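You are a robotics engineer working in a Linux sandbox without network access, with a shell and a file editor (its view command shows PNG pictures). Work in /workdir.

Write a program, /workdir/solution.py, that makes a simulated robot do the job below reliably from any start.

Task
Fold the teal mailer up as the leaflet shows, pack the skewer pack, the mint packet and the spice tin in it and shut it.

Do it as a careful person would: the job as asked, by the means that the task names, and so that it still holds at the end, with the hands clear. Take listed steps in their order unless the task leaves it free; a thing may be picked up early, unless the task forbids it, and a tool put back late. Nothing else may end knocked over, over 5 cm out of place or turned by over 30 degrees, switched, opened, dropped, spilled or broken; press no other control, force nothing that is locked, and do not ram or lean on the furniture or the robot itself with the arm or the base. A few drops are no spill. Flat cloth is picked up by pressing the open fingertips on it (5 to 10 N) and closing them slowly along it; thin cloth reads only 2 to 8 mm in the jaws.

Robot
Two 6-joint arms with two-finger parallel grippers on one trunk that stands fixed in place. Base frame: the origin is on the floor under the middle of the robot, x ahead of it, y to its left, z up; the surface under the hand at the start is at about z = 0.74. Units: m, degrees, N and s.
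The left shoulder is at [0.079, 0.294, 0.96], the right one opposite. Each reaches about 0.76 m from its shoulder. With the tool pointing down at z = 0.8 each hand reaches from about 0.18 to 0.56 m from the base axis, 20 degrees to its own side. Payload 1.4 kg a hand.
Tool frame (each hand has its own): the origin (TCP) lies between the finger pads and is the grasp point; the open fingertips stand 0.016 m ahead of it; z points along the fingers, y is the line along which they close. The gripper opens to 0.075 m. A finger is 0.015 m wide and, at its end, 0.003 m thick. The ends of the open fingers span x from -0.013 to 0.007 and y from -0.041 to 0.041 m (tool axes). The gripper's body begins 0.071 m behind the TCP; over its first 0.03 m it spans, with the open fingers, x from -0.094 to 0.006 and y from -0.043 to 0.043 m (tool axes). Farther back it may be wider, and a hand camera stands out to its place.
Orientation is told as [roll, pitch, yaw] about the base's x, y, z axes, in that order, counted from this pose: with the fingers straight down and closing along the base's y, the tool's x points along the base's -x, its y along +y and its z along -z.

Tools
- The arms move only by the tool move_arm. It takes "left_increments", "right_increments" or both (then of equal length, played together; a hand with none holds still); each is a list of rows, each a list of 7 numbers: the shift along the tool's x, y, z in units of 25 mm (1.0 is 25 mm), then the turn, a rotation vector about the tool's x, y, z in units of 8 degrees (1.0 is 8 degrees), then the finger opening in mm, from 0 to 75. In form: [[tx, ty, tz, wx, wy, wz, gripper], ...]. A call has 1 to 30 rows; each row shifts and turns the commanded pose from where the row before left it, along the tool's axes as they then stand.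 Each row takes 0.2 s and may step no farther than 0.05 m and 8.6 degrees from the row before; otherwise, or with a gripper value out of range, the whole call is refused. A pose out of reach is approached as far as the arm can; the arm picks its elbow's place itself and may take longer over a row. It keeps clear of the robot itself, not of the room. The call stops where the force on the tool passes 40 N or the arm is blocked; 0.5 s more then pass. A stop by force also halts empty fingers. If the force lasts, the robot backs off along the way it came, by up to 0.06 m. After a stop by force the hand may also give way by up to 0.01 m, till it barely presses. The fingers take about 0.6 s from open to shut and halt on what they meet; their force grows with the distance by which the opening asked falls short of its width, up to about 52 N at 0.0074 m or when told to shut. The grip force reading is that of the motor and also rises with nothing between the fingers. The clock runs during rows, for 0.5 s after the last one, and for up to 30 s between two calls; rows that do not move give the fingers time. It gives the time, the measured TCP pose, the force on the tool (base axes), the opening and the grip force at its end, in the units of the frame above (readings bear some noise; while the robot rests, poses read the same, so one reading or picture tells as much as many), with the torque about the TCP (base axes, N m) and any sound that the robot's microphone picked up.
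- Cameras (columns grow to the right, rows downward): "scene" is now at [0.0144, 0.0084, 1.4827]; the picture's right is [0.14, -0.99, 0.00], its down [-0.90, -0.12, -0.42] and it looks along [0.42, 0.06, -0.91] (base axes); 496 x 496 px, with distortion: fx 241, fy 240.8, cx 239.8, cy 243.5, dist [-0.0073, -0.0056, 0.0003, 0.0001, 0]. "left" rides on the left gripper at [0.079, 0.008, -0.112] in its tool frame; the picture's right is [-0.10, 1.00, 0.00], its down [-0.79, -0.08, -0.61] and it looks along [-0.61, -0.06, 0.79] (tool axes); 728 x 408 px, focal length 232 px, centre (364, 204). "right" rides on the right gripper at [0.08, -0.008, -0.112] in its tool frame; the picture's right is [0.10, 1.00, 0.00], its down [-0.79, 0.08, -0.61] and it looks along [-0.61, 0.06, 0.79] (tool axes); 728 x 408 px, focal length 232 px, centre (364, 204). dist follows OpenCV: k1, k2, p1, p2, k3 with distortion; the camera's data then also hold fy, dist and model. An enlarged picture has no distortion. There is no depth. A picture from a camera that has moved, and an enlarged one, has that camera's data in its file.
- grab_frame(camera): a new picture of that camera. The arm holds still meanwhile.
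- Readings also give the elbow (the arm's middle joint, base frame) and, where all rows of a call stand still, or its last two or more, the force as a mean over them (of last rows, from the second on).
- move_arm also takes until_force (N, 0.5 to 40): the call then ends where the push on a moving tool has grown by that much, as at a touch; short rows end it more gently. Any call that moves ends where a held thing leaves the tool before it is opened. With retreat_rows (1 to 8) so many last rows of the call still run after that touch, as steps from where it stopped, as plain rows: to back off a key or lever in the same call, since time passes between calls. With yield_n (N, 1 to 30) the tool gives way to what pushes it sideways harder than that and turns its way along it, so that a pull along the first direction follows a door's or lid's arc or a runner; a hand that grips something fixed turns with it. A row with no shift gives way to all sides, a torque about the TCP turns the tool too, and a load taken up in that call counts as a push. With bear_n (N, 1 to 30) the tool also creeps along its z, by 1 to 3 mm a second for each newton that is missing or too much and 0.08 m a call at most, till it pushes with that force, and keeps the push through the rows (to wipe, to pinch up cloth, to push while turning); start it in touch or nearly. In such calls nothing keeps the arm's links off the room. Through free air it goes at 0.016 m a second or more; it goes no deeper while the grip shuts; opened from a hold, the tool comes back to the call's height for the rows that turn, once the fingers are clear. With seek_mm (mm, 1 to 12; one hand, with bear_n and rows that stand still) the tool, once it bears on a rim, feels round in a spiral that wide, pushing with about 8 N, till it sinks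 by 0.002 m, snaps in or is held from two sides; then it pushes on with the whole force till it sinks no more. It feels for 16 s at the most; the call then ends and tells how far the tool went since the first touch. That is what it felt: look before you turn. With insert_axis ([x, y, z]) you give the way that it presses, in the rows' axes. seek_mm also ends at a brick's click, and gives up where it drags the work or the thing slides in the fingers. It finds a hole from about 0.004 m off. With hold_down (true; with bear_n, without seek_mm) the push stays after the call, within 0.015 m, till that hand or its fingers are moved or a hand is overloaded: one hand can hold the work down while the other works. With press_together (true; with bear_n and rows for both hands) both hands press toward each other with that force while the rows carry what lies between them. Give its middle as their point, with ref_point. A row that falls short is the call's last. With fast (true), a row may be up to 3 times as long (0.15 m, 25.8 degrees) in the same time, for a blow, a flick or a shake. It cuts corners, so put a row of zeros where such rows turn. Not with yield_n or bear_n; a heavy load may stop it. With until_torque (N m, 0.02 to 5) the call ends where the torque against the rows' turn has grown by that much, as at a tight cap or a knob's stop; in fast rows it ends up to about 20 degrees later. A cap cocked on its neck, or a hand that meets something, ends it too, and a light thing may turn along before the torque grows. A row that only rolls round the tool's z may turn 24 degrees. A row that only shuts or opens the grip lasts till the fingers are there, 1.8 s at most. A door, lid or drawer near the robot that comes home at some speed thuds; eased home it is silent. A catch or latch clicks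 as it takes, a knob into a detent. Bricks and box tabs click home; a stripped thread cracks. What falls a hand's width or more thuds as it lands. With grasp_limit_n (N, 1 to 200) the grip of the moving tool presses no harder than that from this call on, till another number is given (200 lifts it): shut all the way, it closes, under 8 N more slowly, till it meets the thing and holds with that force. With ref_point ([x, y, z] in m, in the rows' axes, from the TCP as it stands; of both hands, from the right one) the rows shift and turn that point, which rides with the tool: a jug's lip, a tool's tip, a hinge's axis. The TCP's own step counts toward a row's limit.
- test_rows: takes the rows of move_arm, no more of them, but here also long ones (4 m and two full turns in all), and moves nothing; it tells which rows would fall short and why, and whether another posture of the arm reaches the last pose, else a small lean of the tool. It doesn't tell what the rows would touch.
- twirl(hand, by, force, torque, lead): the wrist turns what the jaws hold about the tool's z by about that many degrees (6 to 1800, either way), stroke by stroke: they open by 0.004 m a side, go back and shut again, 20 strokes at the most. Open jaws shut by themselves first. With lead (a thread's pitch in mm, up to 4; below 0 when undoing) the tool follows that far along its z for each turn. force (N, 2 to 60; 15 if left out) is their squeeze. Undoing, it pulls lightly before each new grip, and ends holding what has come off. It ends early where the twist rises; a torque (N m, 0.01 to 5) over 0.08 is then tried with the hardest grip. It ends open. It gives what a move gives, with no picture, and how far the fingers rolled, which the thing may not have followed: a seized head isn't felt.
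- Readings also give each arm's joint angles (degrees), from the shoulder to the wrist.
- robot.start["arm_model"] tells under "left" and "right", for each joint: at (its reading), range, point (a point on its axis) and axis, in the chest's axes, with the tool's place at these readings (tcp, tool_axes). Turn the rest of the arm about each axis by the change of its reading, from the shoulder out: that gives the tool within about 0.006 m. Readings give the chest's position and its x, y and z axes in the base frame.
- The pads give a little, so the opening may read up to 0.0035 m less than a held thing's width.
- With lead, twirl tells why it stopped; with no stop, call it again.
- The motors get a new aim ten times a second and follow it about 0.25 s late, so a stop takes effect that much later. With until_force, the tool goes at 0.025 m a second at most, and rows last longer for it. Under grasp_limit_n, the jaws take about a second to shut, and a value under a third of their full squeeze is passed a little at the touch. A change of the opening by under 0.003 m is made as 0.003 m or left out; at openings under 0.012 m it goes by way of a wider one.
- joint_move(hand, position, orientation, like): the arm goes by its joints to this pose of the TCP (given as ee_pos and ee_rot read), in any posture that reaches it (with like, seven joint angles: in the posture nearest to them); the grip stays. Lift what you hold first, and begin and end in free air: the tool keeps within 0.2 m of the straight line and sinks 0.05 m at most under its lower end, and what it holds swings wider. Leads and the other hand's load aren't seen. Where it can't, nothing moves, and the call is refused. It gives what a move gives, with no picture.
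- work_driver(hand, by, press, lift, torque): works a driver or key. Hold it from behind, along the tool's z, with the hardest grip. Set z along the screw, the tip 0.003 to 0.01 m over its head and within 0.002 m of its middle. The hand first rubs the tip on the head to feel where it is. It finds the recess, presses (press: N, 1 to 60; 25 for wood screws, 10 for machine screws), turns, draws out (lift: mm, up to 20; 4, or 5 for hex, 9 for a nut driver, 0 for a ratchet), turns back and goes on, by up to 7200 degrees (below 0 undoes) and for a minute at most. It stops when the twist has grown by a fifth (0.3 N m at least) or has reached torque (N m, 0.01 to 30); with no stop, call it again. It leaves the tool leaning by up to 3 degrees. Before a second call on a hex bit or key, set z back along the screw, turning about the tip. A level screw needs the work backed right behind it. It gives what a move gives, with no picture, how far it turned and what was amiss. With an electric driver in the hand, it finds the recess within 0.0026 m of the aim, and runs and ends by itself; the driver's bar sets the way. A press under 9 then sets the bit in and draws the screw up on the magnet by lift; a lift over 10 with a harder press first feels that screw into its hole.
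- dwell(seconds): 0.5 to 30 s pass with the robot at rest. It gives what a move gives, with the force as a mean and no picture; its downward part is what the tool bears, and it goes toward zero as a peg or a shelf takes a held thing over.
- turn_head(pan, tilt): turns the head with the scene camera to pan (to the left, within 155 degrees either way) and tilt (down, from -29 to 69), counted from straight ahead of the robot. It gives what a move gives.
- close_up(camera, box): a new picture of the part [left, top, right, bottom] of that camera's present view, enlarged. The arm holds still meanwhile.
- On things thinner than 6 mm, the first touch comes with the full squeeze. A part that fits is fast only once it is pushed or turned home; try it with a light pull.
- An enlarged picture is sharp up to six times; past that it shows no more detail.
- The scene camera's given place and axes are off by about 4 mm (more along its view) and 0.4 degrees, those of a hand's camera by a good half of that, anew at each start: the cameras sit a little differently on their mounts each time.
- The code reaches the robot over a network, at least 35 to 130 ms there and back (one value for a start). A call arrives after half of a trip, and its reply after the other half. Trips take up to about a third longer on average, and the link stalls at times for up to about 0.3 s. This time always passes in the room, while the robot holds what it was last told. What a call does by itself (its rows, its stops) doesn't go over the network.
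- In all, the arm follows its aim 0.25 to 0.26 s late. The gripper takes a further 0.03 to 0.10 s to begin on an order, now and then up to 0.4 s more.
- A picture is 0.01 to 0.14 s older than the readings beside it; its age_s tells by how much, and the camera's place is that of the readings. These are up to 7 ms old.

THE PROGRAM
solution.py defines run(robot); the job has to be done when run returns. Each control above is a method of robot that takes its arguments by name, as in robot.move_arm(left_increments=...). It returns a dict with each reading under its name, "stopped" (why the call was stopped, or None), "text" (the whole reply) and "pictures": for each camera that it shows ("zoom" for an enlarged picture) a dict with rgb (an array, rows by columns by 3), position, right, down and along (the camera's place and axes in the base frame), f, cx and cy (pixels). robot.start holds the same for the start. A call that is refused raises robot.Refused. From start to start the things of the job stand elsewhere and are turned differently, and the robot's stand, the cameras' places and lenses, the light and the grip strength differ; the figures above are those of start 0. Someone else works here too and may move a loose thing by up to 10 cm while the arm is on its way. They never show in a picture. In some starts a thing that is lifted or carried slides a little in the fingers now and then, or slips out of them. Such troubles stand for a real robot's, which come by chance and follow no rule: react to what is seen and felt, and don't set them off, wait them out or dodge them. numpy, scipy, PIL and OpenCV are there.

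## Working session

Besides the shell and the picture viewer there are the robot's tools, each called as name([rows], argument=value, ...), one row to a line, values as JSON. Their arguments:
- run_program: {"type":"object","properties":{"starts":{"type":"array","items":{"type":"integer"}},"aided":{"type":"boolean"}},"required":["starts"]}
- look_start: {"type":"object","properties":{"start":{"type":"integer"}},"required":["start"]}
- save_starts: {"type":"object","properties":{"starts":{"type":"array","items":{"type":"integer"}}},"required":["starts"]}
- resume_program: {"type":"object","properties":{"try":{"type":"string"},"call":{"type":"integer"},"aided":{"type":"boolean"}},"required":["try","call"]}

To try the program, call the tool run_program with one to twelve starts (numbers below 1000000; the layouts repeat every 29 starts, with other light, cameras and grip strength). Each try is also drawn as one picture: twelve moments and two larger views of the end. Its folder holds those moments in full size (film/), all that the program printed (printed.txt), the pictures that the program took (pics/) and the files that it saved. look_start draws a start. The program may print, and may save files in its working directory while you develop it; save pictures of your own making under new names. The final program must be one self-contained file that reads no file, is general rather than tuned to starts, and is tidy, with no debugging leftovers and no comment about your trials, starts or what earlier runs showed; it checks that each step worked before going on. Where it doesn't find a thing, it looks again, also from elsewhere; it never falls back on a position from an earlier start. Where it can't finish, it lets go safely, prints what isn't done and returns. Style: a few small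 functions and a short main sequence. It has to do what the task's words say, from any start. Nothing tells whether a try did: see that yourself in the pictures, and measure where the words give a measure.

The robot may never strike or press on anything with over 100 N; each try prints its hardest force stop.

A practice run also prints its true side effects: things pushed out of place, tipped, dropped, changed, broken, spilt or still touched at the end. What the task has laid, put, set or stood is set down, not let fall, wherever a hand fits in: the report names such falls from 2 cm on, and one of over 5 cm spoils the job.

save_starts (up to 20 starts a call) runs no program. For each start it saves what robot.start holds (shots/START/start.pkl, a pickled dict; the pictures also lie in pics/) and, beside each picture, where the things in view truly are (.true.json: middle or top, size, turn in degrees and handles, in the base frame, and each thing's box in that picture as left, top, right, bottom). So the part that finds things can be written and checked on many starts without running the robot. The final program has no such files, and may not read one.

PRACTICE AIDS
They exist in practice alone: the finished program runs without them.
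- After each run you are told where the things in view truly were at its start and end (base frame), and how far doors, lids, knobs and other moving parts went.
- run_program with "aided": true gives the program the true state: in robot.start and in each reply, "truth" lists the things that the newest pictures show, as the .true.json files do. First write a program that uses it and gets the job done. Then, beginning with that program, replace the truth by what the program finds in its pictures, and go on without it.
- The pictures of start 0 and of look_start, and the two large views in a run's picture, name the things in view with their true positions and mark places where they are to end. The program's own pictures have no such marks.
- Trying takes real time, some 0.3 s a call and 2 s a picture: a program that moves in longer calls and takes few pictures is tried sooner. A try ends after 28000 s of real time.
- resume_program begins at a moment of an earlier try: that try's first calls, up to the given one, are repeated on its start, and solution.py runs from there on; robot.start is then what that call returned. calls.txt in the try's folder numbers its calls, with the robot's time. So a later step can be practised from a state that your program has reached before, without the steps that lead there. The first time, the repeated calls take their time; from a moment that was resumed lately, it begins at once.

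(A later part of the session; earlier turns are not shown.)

```bash
cd /workdir; grep -i click runs/078_start12/log.txt | head; ls runs/078_start12; ls runs/078_start12/film
```

```text
calls.txt
ck_10.pkl
ck_11.pkl
ck_12.pkl
ck_13.pkl
ck_14.pkl
ck_15.pkl
ck_16.pkl
ck_17.pkl
ck_9.pkl
film
film.png
log.txt
look_0572.pkl
look_0679.pkl
look_0691.pkl
look_0704.pkl
look_0782.pkl
look_0787.pkl
look_0810.pkl
look_0829.pkl
look_0830.pkl
look_0849.pkl
look_0868.pkl
look_0869.pkl
look_0891.pkl
look_0912.pkl
look_0915.pkl
look_0944.pkl
look_0954.pkl
look_0985.pkl
look_0999.pkl
look_1033.pkl
look_1085.pkl
pics
printed.txt
solution.py
00_557s.png
01_587s.png
02_619s.png
03_686s.png
04_723s.png
05_761s.png
06_802s.png
07_846s.png
08_891s.png
09_991s.png
10_1043s.png
11_1087s.png
```

```bash
cd /workdir; wc src/*; cat src/7_fold.py
```

```text
  131   495  3673 src/1_geometry.py
  244  1283 11628 src/2_arms.py
  150   847  7217 src/3_mailer.py
  225  1434 12162 src/4_vision.py
  117   612  5507 src/5_job.py
  164   996  7644 src/6_prepare.py
  277  1828 13251 src/7_fold.py
  149   811  6352 src/8_pack.py
   57   194  1927 src/9_run.py
 1514  8500 69361 total


# ---------------------------------------------------------------- folding
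# The card springs back by about a third, so each crease is bent well past its angle and held for a while.

PRY_AT = -70


def hold(job, arm, point, lean, back=70, over=35):
    """Pin the card to the table with the shut fingertips."""
    box = job.box
    pose = box.hand((*point, 5), lean)
    arm.go(shifted(drawn_back(pose, back), over * UP), width=0)
    arm.press(pose, 16)
    expect(np.linalg.norm(job.look().place - box.place) < 20, 'the mailer has moved')
    return job.box


def over_wall(job, arm):
    arm.go(job.box.hand((-10, 110 * arm.side, 135), sided(arm.side, -60, 30, 33)), width=0)


def unhold(job, arm):
    arm.ease()
    arm.go(shifted(drawn_back(arm.goal, 70), 35 * UP))
    over_wall(job, arm)


def raise_front_edge(job):
    """Pry the front half up by its edge while the back wall is held down; it stays a little raised."""
    (left, right), box, pad = job.arms, job.box, finger(15)

    def outside(u, height):
        return box.hand((u, PRY_AT, height), (0, 8, -90), pad)

    def edge(angle, tilt, deep, inward, up):
        pose = box.hand((61.5 - 193 * cos(angle), PRY_AT, floor + 193 * sin(angle)), (0, tilt, -90), pad - deep * UP)
        return pose, 30, box.way([inward * cos(angle) + up * sin(angle), inward / 8, up * cos(angle) - inward * sin(angle)])

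    right.go(outside(-146, 60), width=30)
    right.press(outside(-141, 2), 3)
    floor, down = max(box.local(carry(right.pose, pad))[2], -4), left.push
    right.go(edge(0, 8, 0, 0, 0)[0], push=box.way([2, 0, -2]), step=3)
    job.play({right: right.stay(edge(0, 8, 0, 9, -2)[2]), left: left.stay(down - box.way([2.5, 0, 0]))})
    right.follow([(0, 8, 0, 9, -1), (1.5, 8, 0, 9, 1.5), (4, 10, 0, 9, 2), (15, 22, 1, 9, 2), (30, 30, 4, 8, 2), (48, 30, 8, 6, 2)],
                 edge, [1, 2, 2, 9, 1.2], burst=10)
    job.wait(6)
    left.play(left.stay(down))
    right.follow([(48, 30, 8, 3, 0), (14, 20, 8, 0, 0)], edge, [4, 4, 2, 9, 1.2])
    right.go(shifted(right.goal, box.way([-20, 0, 0])), shifted(right.goal, box.way([-20, -20, 30])), step=25)
    expect(job.expect_bent(5, {'base': 10, 'back': 10}).angles['base'] > 6, 'the front edge has not risen')


def fold_front_wall(job):
    left, right = job.arms
    job.stand_by()
    hold(job, left, (108, 0), (-80, 44, -40))
    if job.box.point((-131.5, 0, 0), 'front')[2] < TABLE + 22:
        raise_front_edge(job)
    box = job.box

    def grip(angle, down):
        return box.bent({'base': 0, 'back': 0, 'front': angle}).pinching('front', (-107, -50), 47), 0, -down * UP

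    pinch, (u, _, height) = grip(62, 0)[0], box.local(box.point((-131.5, 0, 0), 'front'))
    low = np.clip(height - 26, 9, 45)

    def under(ahead, height):
        return tool(box.point((u + ahead, -50, height)), pinch[:3, 2], pinch[:3, 0], finger(-37.5 * np.sign(pinch[2, 1])))

    right.go(under(-12, low + 60), width=75)
    right.reach(under(-6, low + 11), step=15)
    right.go(under(0, low), under(16, low), step=4)
    route = right.route(pinch, step=5, turn=6)
    right.play([(joints, width, push) for (joints, _, push), width in zip(route, np.linspace(75, 0, len(route) + 1)[1:])])
    right.pinch('front wall', -3 * UP)
    left.ease()
    left.go(shifted(left.goal, box.way([0, 30, 60])), shifted(left.goal, box.way([-30, 200, 120])))
    right.follow([(62, 3), (100, 6), (155, 6)], grip, 5, burst=6)
    job.wait(9)
    right.follow([(155, 6), (100, 4)], grip, 6)
    right.let_go()
    expect(job.expect_bent(25, {'front': 80, 'base': 12}).angles['front'] > 72, 'the front wall does not stand')


def fold_back_wall(job):
    """Swing the lid over by its left wing, the back wall with it."""
    (left, right), wing = job.arms, ('wing', 1)
    left.go(job.box.hand((180, 200, 130), (-62, 60, -80)), width=40)
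    right.lift(60)
    job.box = job.box.bent({'base': 0})
    box = hold(job, right, (8, -18), (63, 22, -30), 0, 145)
    start = box.angles['back']

    def grip(back, lid, bend, heading, ahead=0, up=0):
        return box.bent({'back': back, 'lid': lid, wing: bend}).pinching(wing, (192, 120), heading), 0, box.way([ahead, 0, up])

    def under(ahead, v, up):
        axes = grip(start, 0, 30, -72)[0][:3, :3]
        point = box.point((61.5 + 130 * cos(start) + ahead, v, max(9, 130 * sin(start) - 16) + up))
        return tool(point, axes[:, 2], axes[:, 0], finger(-20 * np.sign(axes[2, 1])))

    left.reach(under(-10, 172, 20), step=20)
    left.go(under(-9, 165, 0), step=4)
    left.go(under(2, 122, 0), step=8)
    first, upright, over = (start + 2, 2, 30, -73, 0, 2), (86, 0, 16, -102, -2, -9), (158, -14, 0, -100, 0, -10)
    left.go(grip(*first)[0], width=14, step=5)
    left.pinch('wing')
    rising = [(35, 3, 27, -82, -1, 2), (60, 3, 26, -92, -1.5, 2), (80, 0, 18, -102, -2, 0)]
    left.follow([first, *(key for key in rising if key[0] > start + 10), upright], grip, [4, 4, 4, 4, 2, 3], burst=15)
    right.lift()
    right.go(box.hand((-20, -230, 150), (63, 35, -30)), box.hand((90, -220, 110), (80, 55, -30)))
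    left.follow([upright, (110, 0, 12, -104, -4, -10), (135, -8, 4, -104, -3, -10), over], grip, 4, burst=4, gain=0.4)
    left.insist(6, gain=0.4, rows=4)
    left.follow([over, (120, -8, 8, -102, -1, -5), (98, -5, 16, -100, 0, -3)], grip, 6)
    left.let_go()
    job.box = job.box.bent({'back': 84, wing: 12, **both('back ear', -10)})
    box = job.look({'back': 12, 'lid': 4, wing: 8, **both('back ear', 5)})
    expect(box.angles['back'] > 72, 'the back wall does not stand')


def push_flap(job, arm, name, v, keys):
    """Fold an ear or a wing in by pushing on its outer face. Keys: its angle, the fingertip's u, the lean, the force."""
    box = job.box

    def aim(angle, u, heading, tilt, roll, force, gap, out=0):
        pose = box.bent({name: angle}).behind(name, (u, arm.side * (v + out)), sided(arm.side, heading, tilt, roll), gap)
        return pose, 0, force * box.bent({name: angle - 25}).way(UP, name)

    keys, upright = [(*keys[0][:5], 0, 24), *((*key, 0) for key in keys)], next(key for key in keys if key[0] == 90)
    arm.go(shifted(aim(*keys[0], 45)[0], 25 * UP), width=0)
    arm.reach(aim(*keys[0])[0])
    arm.follow(keys, aim, [8, 5, 6, 6, 6, 2, 8], burst=6)
    arm.insist()
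    job.wait(6)
    arm.follow([keys[-1], (*keys[-2][:5], 0, 0), (*upright[:5], 0, 0), (75, *upright[1:5], 0, 20)], aim, [12, 8, 8, 8, 8, 2, 10])
    arm.go(shifted(arm.goal, box.way([0, 60 * arm.side, 20])), step=25)
    job.box = box.bent({name: 90})


# An ear is pushed low at first and upward, or its wall tips in and jams it on the base.
EARS = {'back ear': [(-10, 80, -72, 52, -90, 1), (45, 91, -65, 52, -100, 1), (90, 93, -58, 52, -108, 1),
                     (130, 93, -46, 47, -120, 1), (163, 93, -40, 48, -120, 0)],
        'front ear': [(0, -75, -84, 52, -80, 1), (50, -91, -70, 55, -90, 1), (90, -93, -70, 55, -98, 1),
                      (130, -93, -78, 57, -100, 1), (163, -93, -85, 62, -90, 0)]}


def fold_ears(job, side):
    arm, holder = job.hands(side)
    job.stand_by()
    over_wall(job, holder)
    job.box = hold(job, holder, (12, -13 * side), sided(side, 60, 27, -33)).bent({'front': 76, 'back': 74})
    for ear, keys in EARS.items():
        if job.box.angles[ear, side] < 80:
            push_flap(job, arm, (ear, side), 145, keys)
    unhold(job, holder)
    job.stand_by()
    box = job.look({'front': 12, 'back': 12, **{(ear, side): 45 for ear in EARS}})
    expect(min(box.angles[ear, side] for ear in EARS) > 78, 'an ear has not stayed in')


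def draw_walls_upright(job):
    """Press on each right ear and draw it inward, which pulls its wall along."""
    arm, box = job.right, job.box
    arm.go(box.hand((-30, -150, 110), (72, 57, 0)), width=0)
    for wall, end in (('front', -1), ('back', 1)):
        def aim(angle, force):
            point = box.local(box.bent({wall: angle}).point((128.5 * end, -125, CARD / 2), (wall + ' ear', -1)))
            return box.hand(point, (62 - 10 * end, 60, -10), [6, 0, -3]), 0, box.way([-0.3 * force * end, 0, -force])

        start = aim(box.angles[wall], 0)[0]
        arm.go(shifted(start, 25 * UP), step=25)
        arm.press(start, 4, 12)
        arm.follow([(box.angles[wall], 5), (90, 5)], aim, 3)
        arm.lift(30)
    arm.go(box.hand((0, -170, 130), (65, 57, 0)))


def square_up(job):
    draw_walls_upright(job)
    job.stand_by()
    box = job.expect_bent(12, {'front': 82, 'back': 82})
    expect(min(box.angles['front'], box.angles['back']) > 77, 'the walls lean out')


def rolled(side, outer, over):
    """A side flap's angles, with the outer wall at `outer` and the inner wall `over` that."""
    top = min(0.82 * over, 90)
    return {('outer', side): outer, ('top', side): top, ('inner', side): over - top}


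def raise_side_edge(job, arm):
    """Pry a side flap's end up by its edge; it stays a little raised."""
    box, side = job.box, arm.side
    inward, pad = box.way([0, -side, 0]), finger(20 * side)

    def edge(angle, force, up, out=0):
        point = (0, side * (176 + 73 * cos(angle) + out), floor + 73 * sin(angle))
        along, across = cos(0.85 * angle), sin(0.85 * angle)
        push = (force * along + up * across) * inward + (up * along - force * across) * UP
        return box.astride(side, point, 8 + angle / 8, angle ** 2 / 235, pad), 40, push

    floor = 2
    arm.go(shifted(edge(0, 0, 0, 13)[0], 88 * UP), width=40)
    arm.press(edge(0, 0, 0, 10)[0], 3)
    floor = box.local(carry(arm.pose, pad))[2]
    arm.go(edge(0, 0, 0)[0], push=2 * inward - 2 * UP, step=3)
    arm.play(arm.stay(6.5 * inward - 2 * UP))
    arm.follow([(0, 6.5, -1), (4, 6.5, 1), (30, 6.5, 1), (68, 6, 1)], edge, [3.5, 9, 9], burst=4)
    job.wait(2)
    arm.follow([(68, 3, 0), (35, 0, 0)], edge, 8)
    arm.go(shifted(arm.goal, -40 * inward), step=25)
    job.box = box.bent(rolled(side, 1, 25))


# A side flap's two angles, the hand's tilt, the opening and the downward force. The force slides the fingers deep, and
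# the outward tilt lets the inner wall rise as its tabs ride over the base.
ROLL_UP = [(0, 25, 50, 0, 0), (20, 38, 57, 10, 0), (45, 42, 60, 50, 0), (70, 45, 60, 75, 0), (90, 55, 58, 75, 0), (90, 90, 37, 63, 0)]
ROLL_BACK = [(45, 112, 60, 75, 0), (70, 112, 42, 70, 0), (90, 112, 22, 52, 0)]
ROLL_IN = [(90, 135, 7, 42, 3), (90, 148, -5, 38, 5), (90, 160, -13, 32, 0), (90, 170, -13, 24, 0), (90, 180, -13, 18, 0)]


def roll_side(job, arm):
    """Roll a side flap up and over the ears between the open fingers."""
    box, side = job.box, arm.side

    def aim(outer, over, tilt, width, down):
        point = box.local(box.bent(rolled(side, outer, over)).point((18, 223 * side, 0), ('inner', side)))
        return box.astride(side, point, tilt, 38, finger(-side * width / 2)), width, -down * UP

    keys = ROLL_BACK if box.angles['top', side] + box.angles['inner', side] > 85 else ROLL_UP
    keys = [key for key in keys if key[0] > box.angles['outer', side] - 15] + ROLL_IN
    (start, width, _), out = aim(*keys[0]), box.way([0, 40 * side, 0])
    start = shifted(start, (8 if keys[0][0] else -4) * UP)
    arm.go(shifted(start, out + 25 * UP), width=width, step=25, turn=6)
    arm.reach(shifted(start, out))
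    arm.go(start, step=10)
    arm.glide(keys, aim)


def press_home(job, arm, force, width):
    """Bear on a rolled side wall with the palm, while the tilted fingers keep its tabs over the slots."""
    pose = job.box.astride(arm.side, (18, 94.5 * arm.side, 16), -11, 38, finger(-9 * arm.side))
    with suppress(Trouble):  # the sudden give can stop the arm, and drown the click
        arm.play(arm.route(pose, step=4, push=-6 * UP) + [(arm.solve(pose, arm.aim), width, -n * UP) for n in (10, force, force, force)])


def hold_base(job, holder):
    over_wall(job, holder)
    return hold(job, holder, (8, 44 * holder.side), sided(holder.side, -62, 30, 29))


def fold_side_wall(job, side):
    arm, holder = job.hands(side)
    if hold_base(job, holder).point((0, 249 * side, 0), ('inner', side))[2] < TABLE + 18:
        raise_side_edge(job, arm)
    roll_side(job, arm)
    job.box, job.heard = job.box.bent({**rolled(side, 90, 180), ('front ear', side): 90, ('back ear', side): 90}), ''
    press_home(job, arm, 14, 18)
    if 'click' not in job.heard and holder is job.right:  # leaning walls lift the ears, and these prop the side wall
        unhold(job, holder)
        draw_walls_upright(job)
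        job.box = job.box.bent({'front': 88, 'back': 88})
    for force, width in ((18, 18), (18, 14), (20, 18)):
        if 'click' not in job.heard:
            press_home(job, arm, force, width)
    arm.ease()
    if 'click' not in job.heard and not holder.push.any():  # a loose flap would wedge between the fingers and lift the mailer
        hold_base(job, holder)
    arm.grip(36)
    arm.go(shifted(arm.goal, 75 * UP), job.box.hand((-40, 215 * side, 140), sided(side, -60, 42, -75)), step=25)
    if holder.push.any():
        unhold(job, holder)
    job.stand_by()
    box = job.look({'front': 4, 'back': 4, **dict.fromkeys(rolled(side, 0, 0), 8)},
                   [{}, {('outer', side): 50, ('top', side): 50, ('inner', side): 63}])
    expect(box.angles['outer', side] > 83, 'a side wall has not locked')
```

```bash
cd /workdir; cat src/1_geometry.py src/2_arms.py
```

```text
"""Folds the teal mailer, packs the three goods in it and shuts it.

Lengths are in mm, forces in N, angles in degrees (joints and rotation vectors in radians). Poses are 4 x 4 matrices
in the base frame. The mailer's own axes, from the middle of its base: u toward the lid, v to the left, h up.
"""
import re
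from contextlib import suppress
from functools import partial
from itertools import product

import cv2
import numpy as np
from scipy.ndimage import binary_fill_holes
from scipy.optimize import least_squares
from scipy.spatial import cKDTree
from scipy.spatial.transform import Rotation

TABLE = 740.0
UP = np.array([0.0, 0.0, 1.0])
NONE = np.zeros(3)
TIP = np.array([0.0, 0.0, 16.0])


class Trouble(Exception):
    """A move or a check has failed."""


def expect(condition, complaint):
    if not condition:
        raise Trouble(complaint)


# ---------------------------------------------------------------- geometry

def sin(degrees):
    return np.sin(np.radians(degrees))


def cos(degrees):
    return np.cos(np.radians(degrees))


def level(heading):
    return np.array([cos(heading), sin(heading), 0.0])


def bearing(vector):
    return np.degrees(np.arctan2(vector[1], vector[0]))


def wrapped(angle, period=360):
    return (angle + period / 2) % period - period / 2


def turning(vector):
    return cv2.Rodrigues(np.array(vector, float))[0]


def turn_of(axes):
    return Rotation.from_matrix(axes).as_rotvec()


def frame(origin, axes=np.eye(3)):
    pose = np.eye(4)
    pose[:3, :3], pose[:3, 3] = axes, origin
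    return pose


def hinged(point, vector):
    """The turn by a rotation vector about a point."""
    axes = turning(vector)
    return frame(point - axes @ point, axes)


def nudge(six):
    return frame(six[:3], turning(six[3:]))


def carry(pose, points):
    return np.asarray(points, float) @ pose[:3, :3].T + pose[:3, 3]


def seen_from(pose, points):
    return (np.asarray(points, float) - pose[:3, 3]) @ pose[:3, :3]


def shifted(pose, by):
    return frame(pose[:3, 3] + by, pose[:3, :3])


def drawn_back(pose, by):
    return shifted(pose, -by * pose[:3, 2])


def step_between(a, b):
    """Shift and rotation vector from pose a to pose b, in a's axes."""
    return seen_from(a, b[:3, 3]), turn_of(a[:3, :3].T @ b[:3, :3])


def line(a, b, step, turn, least=1):
    """Poses from a (left out) to b, at most step and turn apart."""
    shift, vector = step_between(a, b)
    count = int(np.ceil(max(least, np.linalg.norm(shift) / step, np.degrees(np.linalg.norm(vector)) / turn)))
    return [a @ nudge(np.r_[shift, vector] * i / count) for i in range(1, count + 1)]


def tool(point, along, camera, tip=TIP):
    """The pose with the tool's point `tip` at `point`, the fingers along `along`, the camera's side toward `camera`."""
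    z = np.array(along, float) / np.linalg.norm(along)
    x = np.array(camera, float) - z * (z @ camera)
    x /= np.linalg.norm(x)
    axes = np.array([x, np.cross(z, x), z]).T
    return frame(point - axes @ tip, axes)


def finger(offset):
    """The tip of one finger, in the tool's axes, when the hand is open twice the offset."""
    return TIP + [0, offset, 0]


def leaning(heading, tilt, roll):
    """Finger and camera directions of a hand tilted from straight down toward `heading`; at no roll the camera trails."""
    ahead = level(heading)
    trailing = -cos(tilt) * ahead - sin(tilt) * UP
    return sin(tilt) * ahead - cos(tilt) * UP, cos(roll) * trailing + sin(roll) * level(heading + 90)


def sided(side, heading, tilt, roll):
    """A lean given for the left hand (side 1), mirrored for the right one (side -1)."""
    return side * heading, tilt, side * roll


# ---------------------------------------------------------------- arms

JOINTS = [0, 1, 3, 4, 5, 6]
FRICTION = np.radians([[0.32, 1.0, 0.65, 1.2, 0.9, 0.9], [-0.52, -1.2, -1.15, -1.0, -1.1, -1.2]])  # lag, either way
STIFFNESS = np.array([80e3, 80e3, 80e3, 10e3, 10e3, 10e3])  # N mm a radian
MARGIN = np.radians([[3], [-3]])
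NEUTRAL = np.radians([0, 10, 90, 70, 90, 0])


class Arm:
    """One soft arm. It truly stands off its readings by `errors` (six joint angles and a shift). It is led by its
    joints: the order runs ahead of the aim by the joints' friction and by the give that makes the wanted push.

    A route is a list of (joints, opening, push)."""

    def __init__(self, rig, name):
        self.rig, self.name, self.side = rig, name, 1 if name == 'left' else -1
        model, chest = rig.reply['arm_model'][name], 1000 * np.array(rig.reply['chest position'])
        self.zero, self.limits = np.radians(model['at'])[JOINTS], np.radians(model['range'])[JOINTS].T
        self.pivots = 1000 * np.array(model['point'])[JOINTS] + chest
        self.axes = np.array([axis / np.linalg.norm(axis) for axis in np.array(model['axis'])[JOINTS]])
        self.tool = frame(1000 * np.array(model['tcp']) + chest, turning(turn_of(np.array(model['tool_axes']).T)))
        self.errors, self.friction, self.width = np.zeros(9), FRICTION.copy(), self.opening
        self.mount, self.fetched = None, None  # the camera's pose on the hand; where the thing in the hand was taken
        self.reset(rig.reply)

    def reset(self, reply):
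        axes = Rotation.from_euler('xyz', reply[self.name + '_ee_rot'], degrees=True).as_matrix() * [-1, 1, -1]
        self.order = frame(1000 * np.array(reply[self.name + '_ee_pos']), axes)
        self.aim, self.sent, self.push = self.joints, self.joints, NONE
        self.drift, self.extra = np.zeros(6), np.zeros(6)

    @property
    def joints(self):
        return np.radians(self.rig.reply[self.name + '_joint angles'])[JOINTS]

    @property
    def opening(self):
        return 1000 * self.rig.reply[self.name + '_width']

    @property
    def pose(self):
        return self.truly(self.joints, self.errors)

    @property
    def goal(self):
        return self.truly(self.aim, self.errors)

    def truly(self, joints, errors):
        return shifted(self.forward(joints + errors[:6])[0], errors[6:])

    def forward(self, joints, point=NONE):
        """The tool's pose, and the Jacobian of one of its points."""
        link, axes, pivots = np.eye(4), [], []
        for axis, pivot, angle in zip(self.axes, self.pivots, joints - self.zero):
            axes.append(link[:3, :3] @ axis)
            pivots.append(carry(link, pivot))
            link = link @ hinged(pivot, axis * angle)
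        pose = link @ self.tool
        return pose, np.hstack([np.cross(axes, carry(pose, point) - pivots), axes]).T

    def solve(self, pose, joints, slack=25):
        """Joints that put the fingertips where `pose` has them, with the hand turned at most `slack` off it."""
        low, high = self.limits + MARGIN
        joints, weight = np.clip(joints, low, high), np.array([1, 1, 1, 10, 10, 10])
        for _ in range(60):
            now, jacobian = self.forward(joints + self.errors[:6], TIP)
            miss = np.r_[carry(pose, TIP) - carry(now, TIP) - self.errors[6:], turn_of(pose[:3, :3] @ now[:3, :3].T)]
            jacobian *= weight[:, None]
            for _ in range(2):
                step = np.linalg.solve(jacobian.T @ jacobian + 0.1 * np.eye(6), jacobian.T @ (miss * weight))
                jacobian[:, ((joints <= low) & (step < 0)) | ((joints >= high) & (step > 0))] = 0
            if np.abs(step).max() < 1e-4:
                break
            joints = np.clip(joints + step * min(1, 0.2 / np.abs(step).max()), low, high)
        expect(np.linalg.norm(miss[:3]) < 1 and np.linalg.norm(miss[3:]) < np.radians(slack), 'a pose is out of reach')
        return joints

    def rows(self, joints, width, push):
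        """Take up a new aim; gives the pose to order for it."""
        self.drift = np.clip(self.drift + (joints - self.aim) / np.radians(0.05), -1, 1)
        self.aim, self.width, self.push = joints, width, push
        lead = np.where(self.drift > 0, self.friction[0], -self.friction[1]) * self.drift
        give = self.forward(joints)[1][:3].T @ push / STIFFNESS
        self.sent = np.clip(joints + lead + give + self.extra, *(self.limits + MARGIN / 4))
        return self.forward(self.sent)[0]

    def route(self, *poses, width=None, push=NONE, step=40, turn=8):
        last, joints, route = self.goal, self.aim, []
        self.extra = np.zeros(6)
        for pose in poses:
            for between in line(last, pose, step, turn):
                joints = self.solve(between, joints)
                route.append((joints, self.width if width is None else width, push))
            last = pose
        return route

    def swing(self, joints):
        """A route by the joints, for long ways through free air."""
        self.extra = np.zeros(6)
        count = int(np.abs(joints - self.aim).max() / 0.12) + 2
        return [(between, self.width, NONE) for between in np.linspace(self.aim, joints, count)[1:]]

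    def stay(self, push=None, width=None, rows=1):
        """A route that only changes the push or the opening."""
        return [(self.aim, self.width if width is None else width, self.push if push is None else push)] * rows

    def play(self, route):
        self.rig.play({self: route})

    def go(self, *poses, **how):
        self.play(self.route(*poses, **how))

    def reach(self, *poses, step=25, **how):
        """Go, and work off what friction leaves of the way."""
        before = self.joints
        self.go(*poses, step=step, turn=6, **how)
        for _ in range(4):
            short, moved, before = self.aim - self.joints, self.joints - before, self.joints
            for j in np.flatnonzero((np.abs(self.drift) == 1) & (np.maximum(moved * self.drift, short * self.drift) > 0.002)):
                way = int(self.drift[j] < 0)
                self.friction[way, j] = FRICTION[way, j] + np.clip(self.sent[j] - before[j] - FRICTION[way, j], -0.025, 0.025)
            shift, vector = step_between(self.pose, self.goal)
            if np.linalg.norm(shift) < 1.2 and np.linalg.norm(vector) < 0.014:
                break
            self.drift = np.where(np.abs(short) > 0.0015, np.sign(short), self.drift)
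            self.play(self.stay())

    def lean_in(self, gain):
        self.extra = np.clip(self.extra + gain * (self.aim - self.joints), -0.1, 0.1)

    def insist(self, times=3, gain=0.9, rows=1):
        """Lean harder where a load keeps the hand from its aim."""
        for _ in range(times):
            self.lean_in(gain)
            self.play(self.stay(rows=rows))

    def press(self, pose, force, gap=14):
        """Come down gently on a pose, and bear on it."""
        self.reach(shifted(pose, gap * UP), step=20)
        self.play(self.route(pose, step=4) + [(self.solve(pose, self.aim), self.width, -n * UP) for n in (1, 2, 3, force)])

    def ease(self):
        self.extra = np.zeros(6)
        self.play(self.stay(self.push / 2) + self.stay(NONE))

    def lift(self, height=100):
        self.ease()
        self.go(shifted(self.goal, height * UP))

    def pinch(self, what, push=NONE):
        self.play(self.stay(push, 0, rows=4))
        expect(1 < self.opening < 6, f'the fingers missed the {what}')

    def grip(self, width, limit=200):
        self.width = width
        self.rig.move('move_arm', grasp_limit_n=limit, **{self.name + '_increments': [[0] * 6 + [width]] * 3})

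    def let_go(self, back=60, width=40):
        self.ease()
        self.play(self.stay(width=width, rows=2))
        self.go(drawn_back(self.goal, back), step=20)

    def follow(self, keys, aim, steps, burst=30, gain=0):
        """Move through key rows of numbers; aim(*row) gives (pose, opening, push) for any row between them."""
        route, joints, keys = [], self.aim, np.array(keys, float)
        for a, b in zip(keys, keys[1:]):
            for row in np.linspace(a, b, int((np.abs(b - a) / steps).max()) + 2)[1:]:
                pose, width, push = aim(*row)
                joints = self.solve(pose, joints)
                route.append((joints, width, push))
        self.extra = np.zeros(6)
        for i in range(0, len(route), burst):
            self.play(route[i:i + burst])
            self.lean_in(gain)

    def glide(self, keys, aim):
        """Follow the keys in six rows from each to the next."""
        for pair in zip(keys, keys[1:]):
            self.follow(pair, aim, np.abs(np.subtract(*pair)) / 5.5 + 1e-3)


class Rig:
    """Both arms, and the robot's latest reply."""

    def __init__(self, robot):
        self.robot, self.reply, self.heard = robot, robot.start, ''
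        self.left, self.right = self.arms = Arm(self, 'left'), Arm(self, 'right')

    def hands(self, side):
        """The hand of that side, and the other one."""
        return self.arms[::side]

    def call(self, control, **arguments):
        try:
            return getattr(self.robot, control)(**arguments)
        except self.robot.Refused as refusal:
            raise Trouble(f'{control} was refused: {refusal}') from refusal

    def move(self, control, **arguments):
        self.reply = self.call(control, **arguments)
        self.heard += ''.join(str(value) for key, value in self.reply.items() if 'sound' in key)
        return self.reply

    def wait(self, seconds):
        self.move('dwell', seconds=seconds)

    def play(self, routes):
        """Play routes of one or both arms together."""
        rows, source = {arm: [] for arm in routes}, []
        for i in range(max(map(len, routes.values()))):
            orders = {arm: arm.rows(*route[min(i, len(route) - 1)]) for arm, route in routes.items()}
            count = max(len(line(arm.order, order, 48, 8.4)) for arm, order in orders.items())
            source += [i] * count
            for arm, order in orders.items():
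                for pose in line(arm.order, order, 48, 8.4, count):
                    shift, vector = step_between(arm.order, pose)
                    rows[arm].append([*(shift / 25).tolist(), *(np.degrees(vector) / 8).tolist(), min(float(arm.width), 75.0)])
                    arm.order = pose
        for first in range(0, len(source), 30):
            reply = self.move('move_arm', **{arm.name + '_increments': rows[arm][first:first + 30] for arm in rows})
            stop = reply['stopped'] or ', '.join(key for key in reply if 'reach' in key)
            if stop:
                self.relax(routes)
                expect('left the tool' in stop, f'the arm stopped: {stop}')
                done = source[min(first + int(re.search(r'row (\d+)', stop)[1]), len(source)) - 1]
                self.play({arm: route[done:] or route[-1:] for arm, route in routes.items()})
                return

    def relax(self, stopped=()):
        """Order both arms to where they are; one that only held something down then bears on it again."""
        holding = {arm: arm.stay() for arm in self.arms if arm not in stopped and arm.push.any()}
        for arm in self.arms:
            reply = self.reply
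            try:
                self.move('joint_move', hand=arm.name, position=reply[arm.name + '_ee_pos'],
                          orientation=reply[arm.name + '_ee_rot'], like=reply[arm.name + '_joint angles'])
            except Trouble as trouble:
                print(trouble)
            arm.reset(reply)
        if holding:
            self.play(holding)
```

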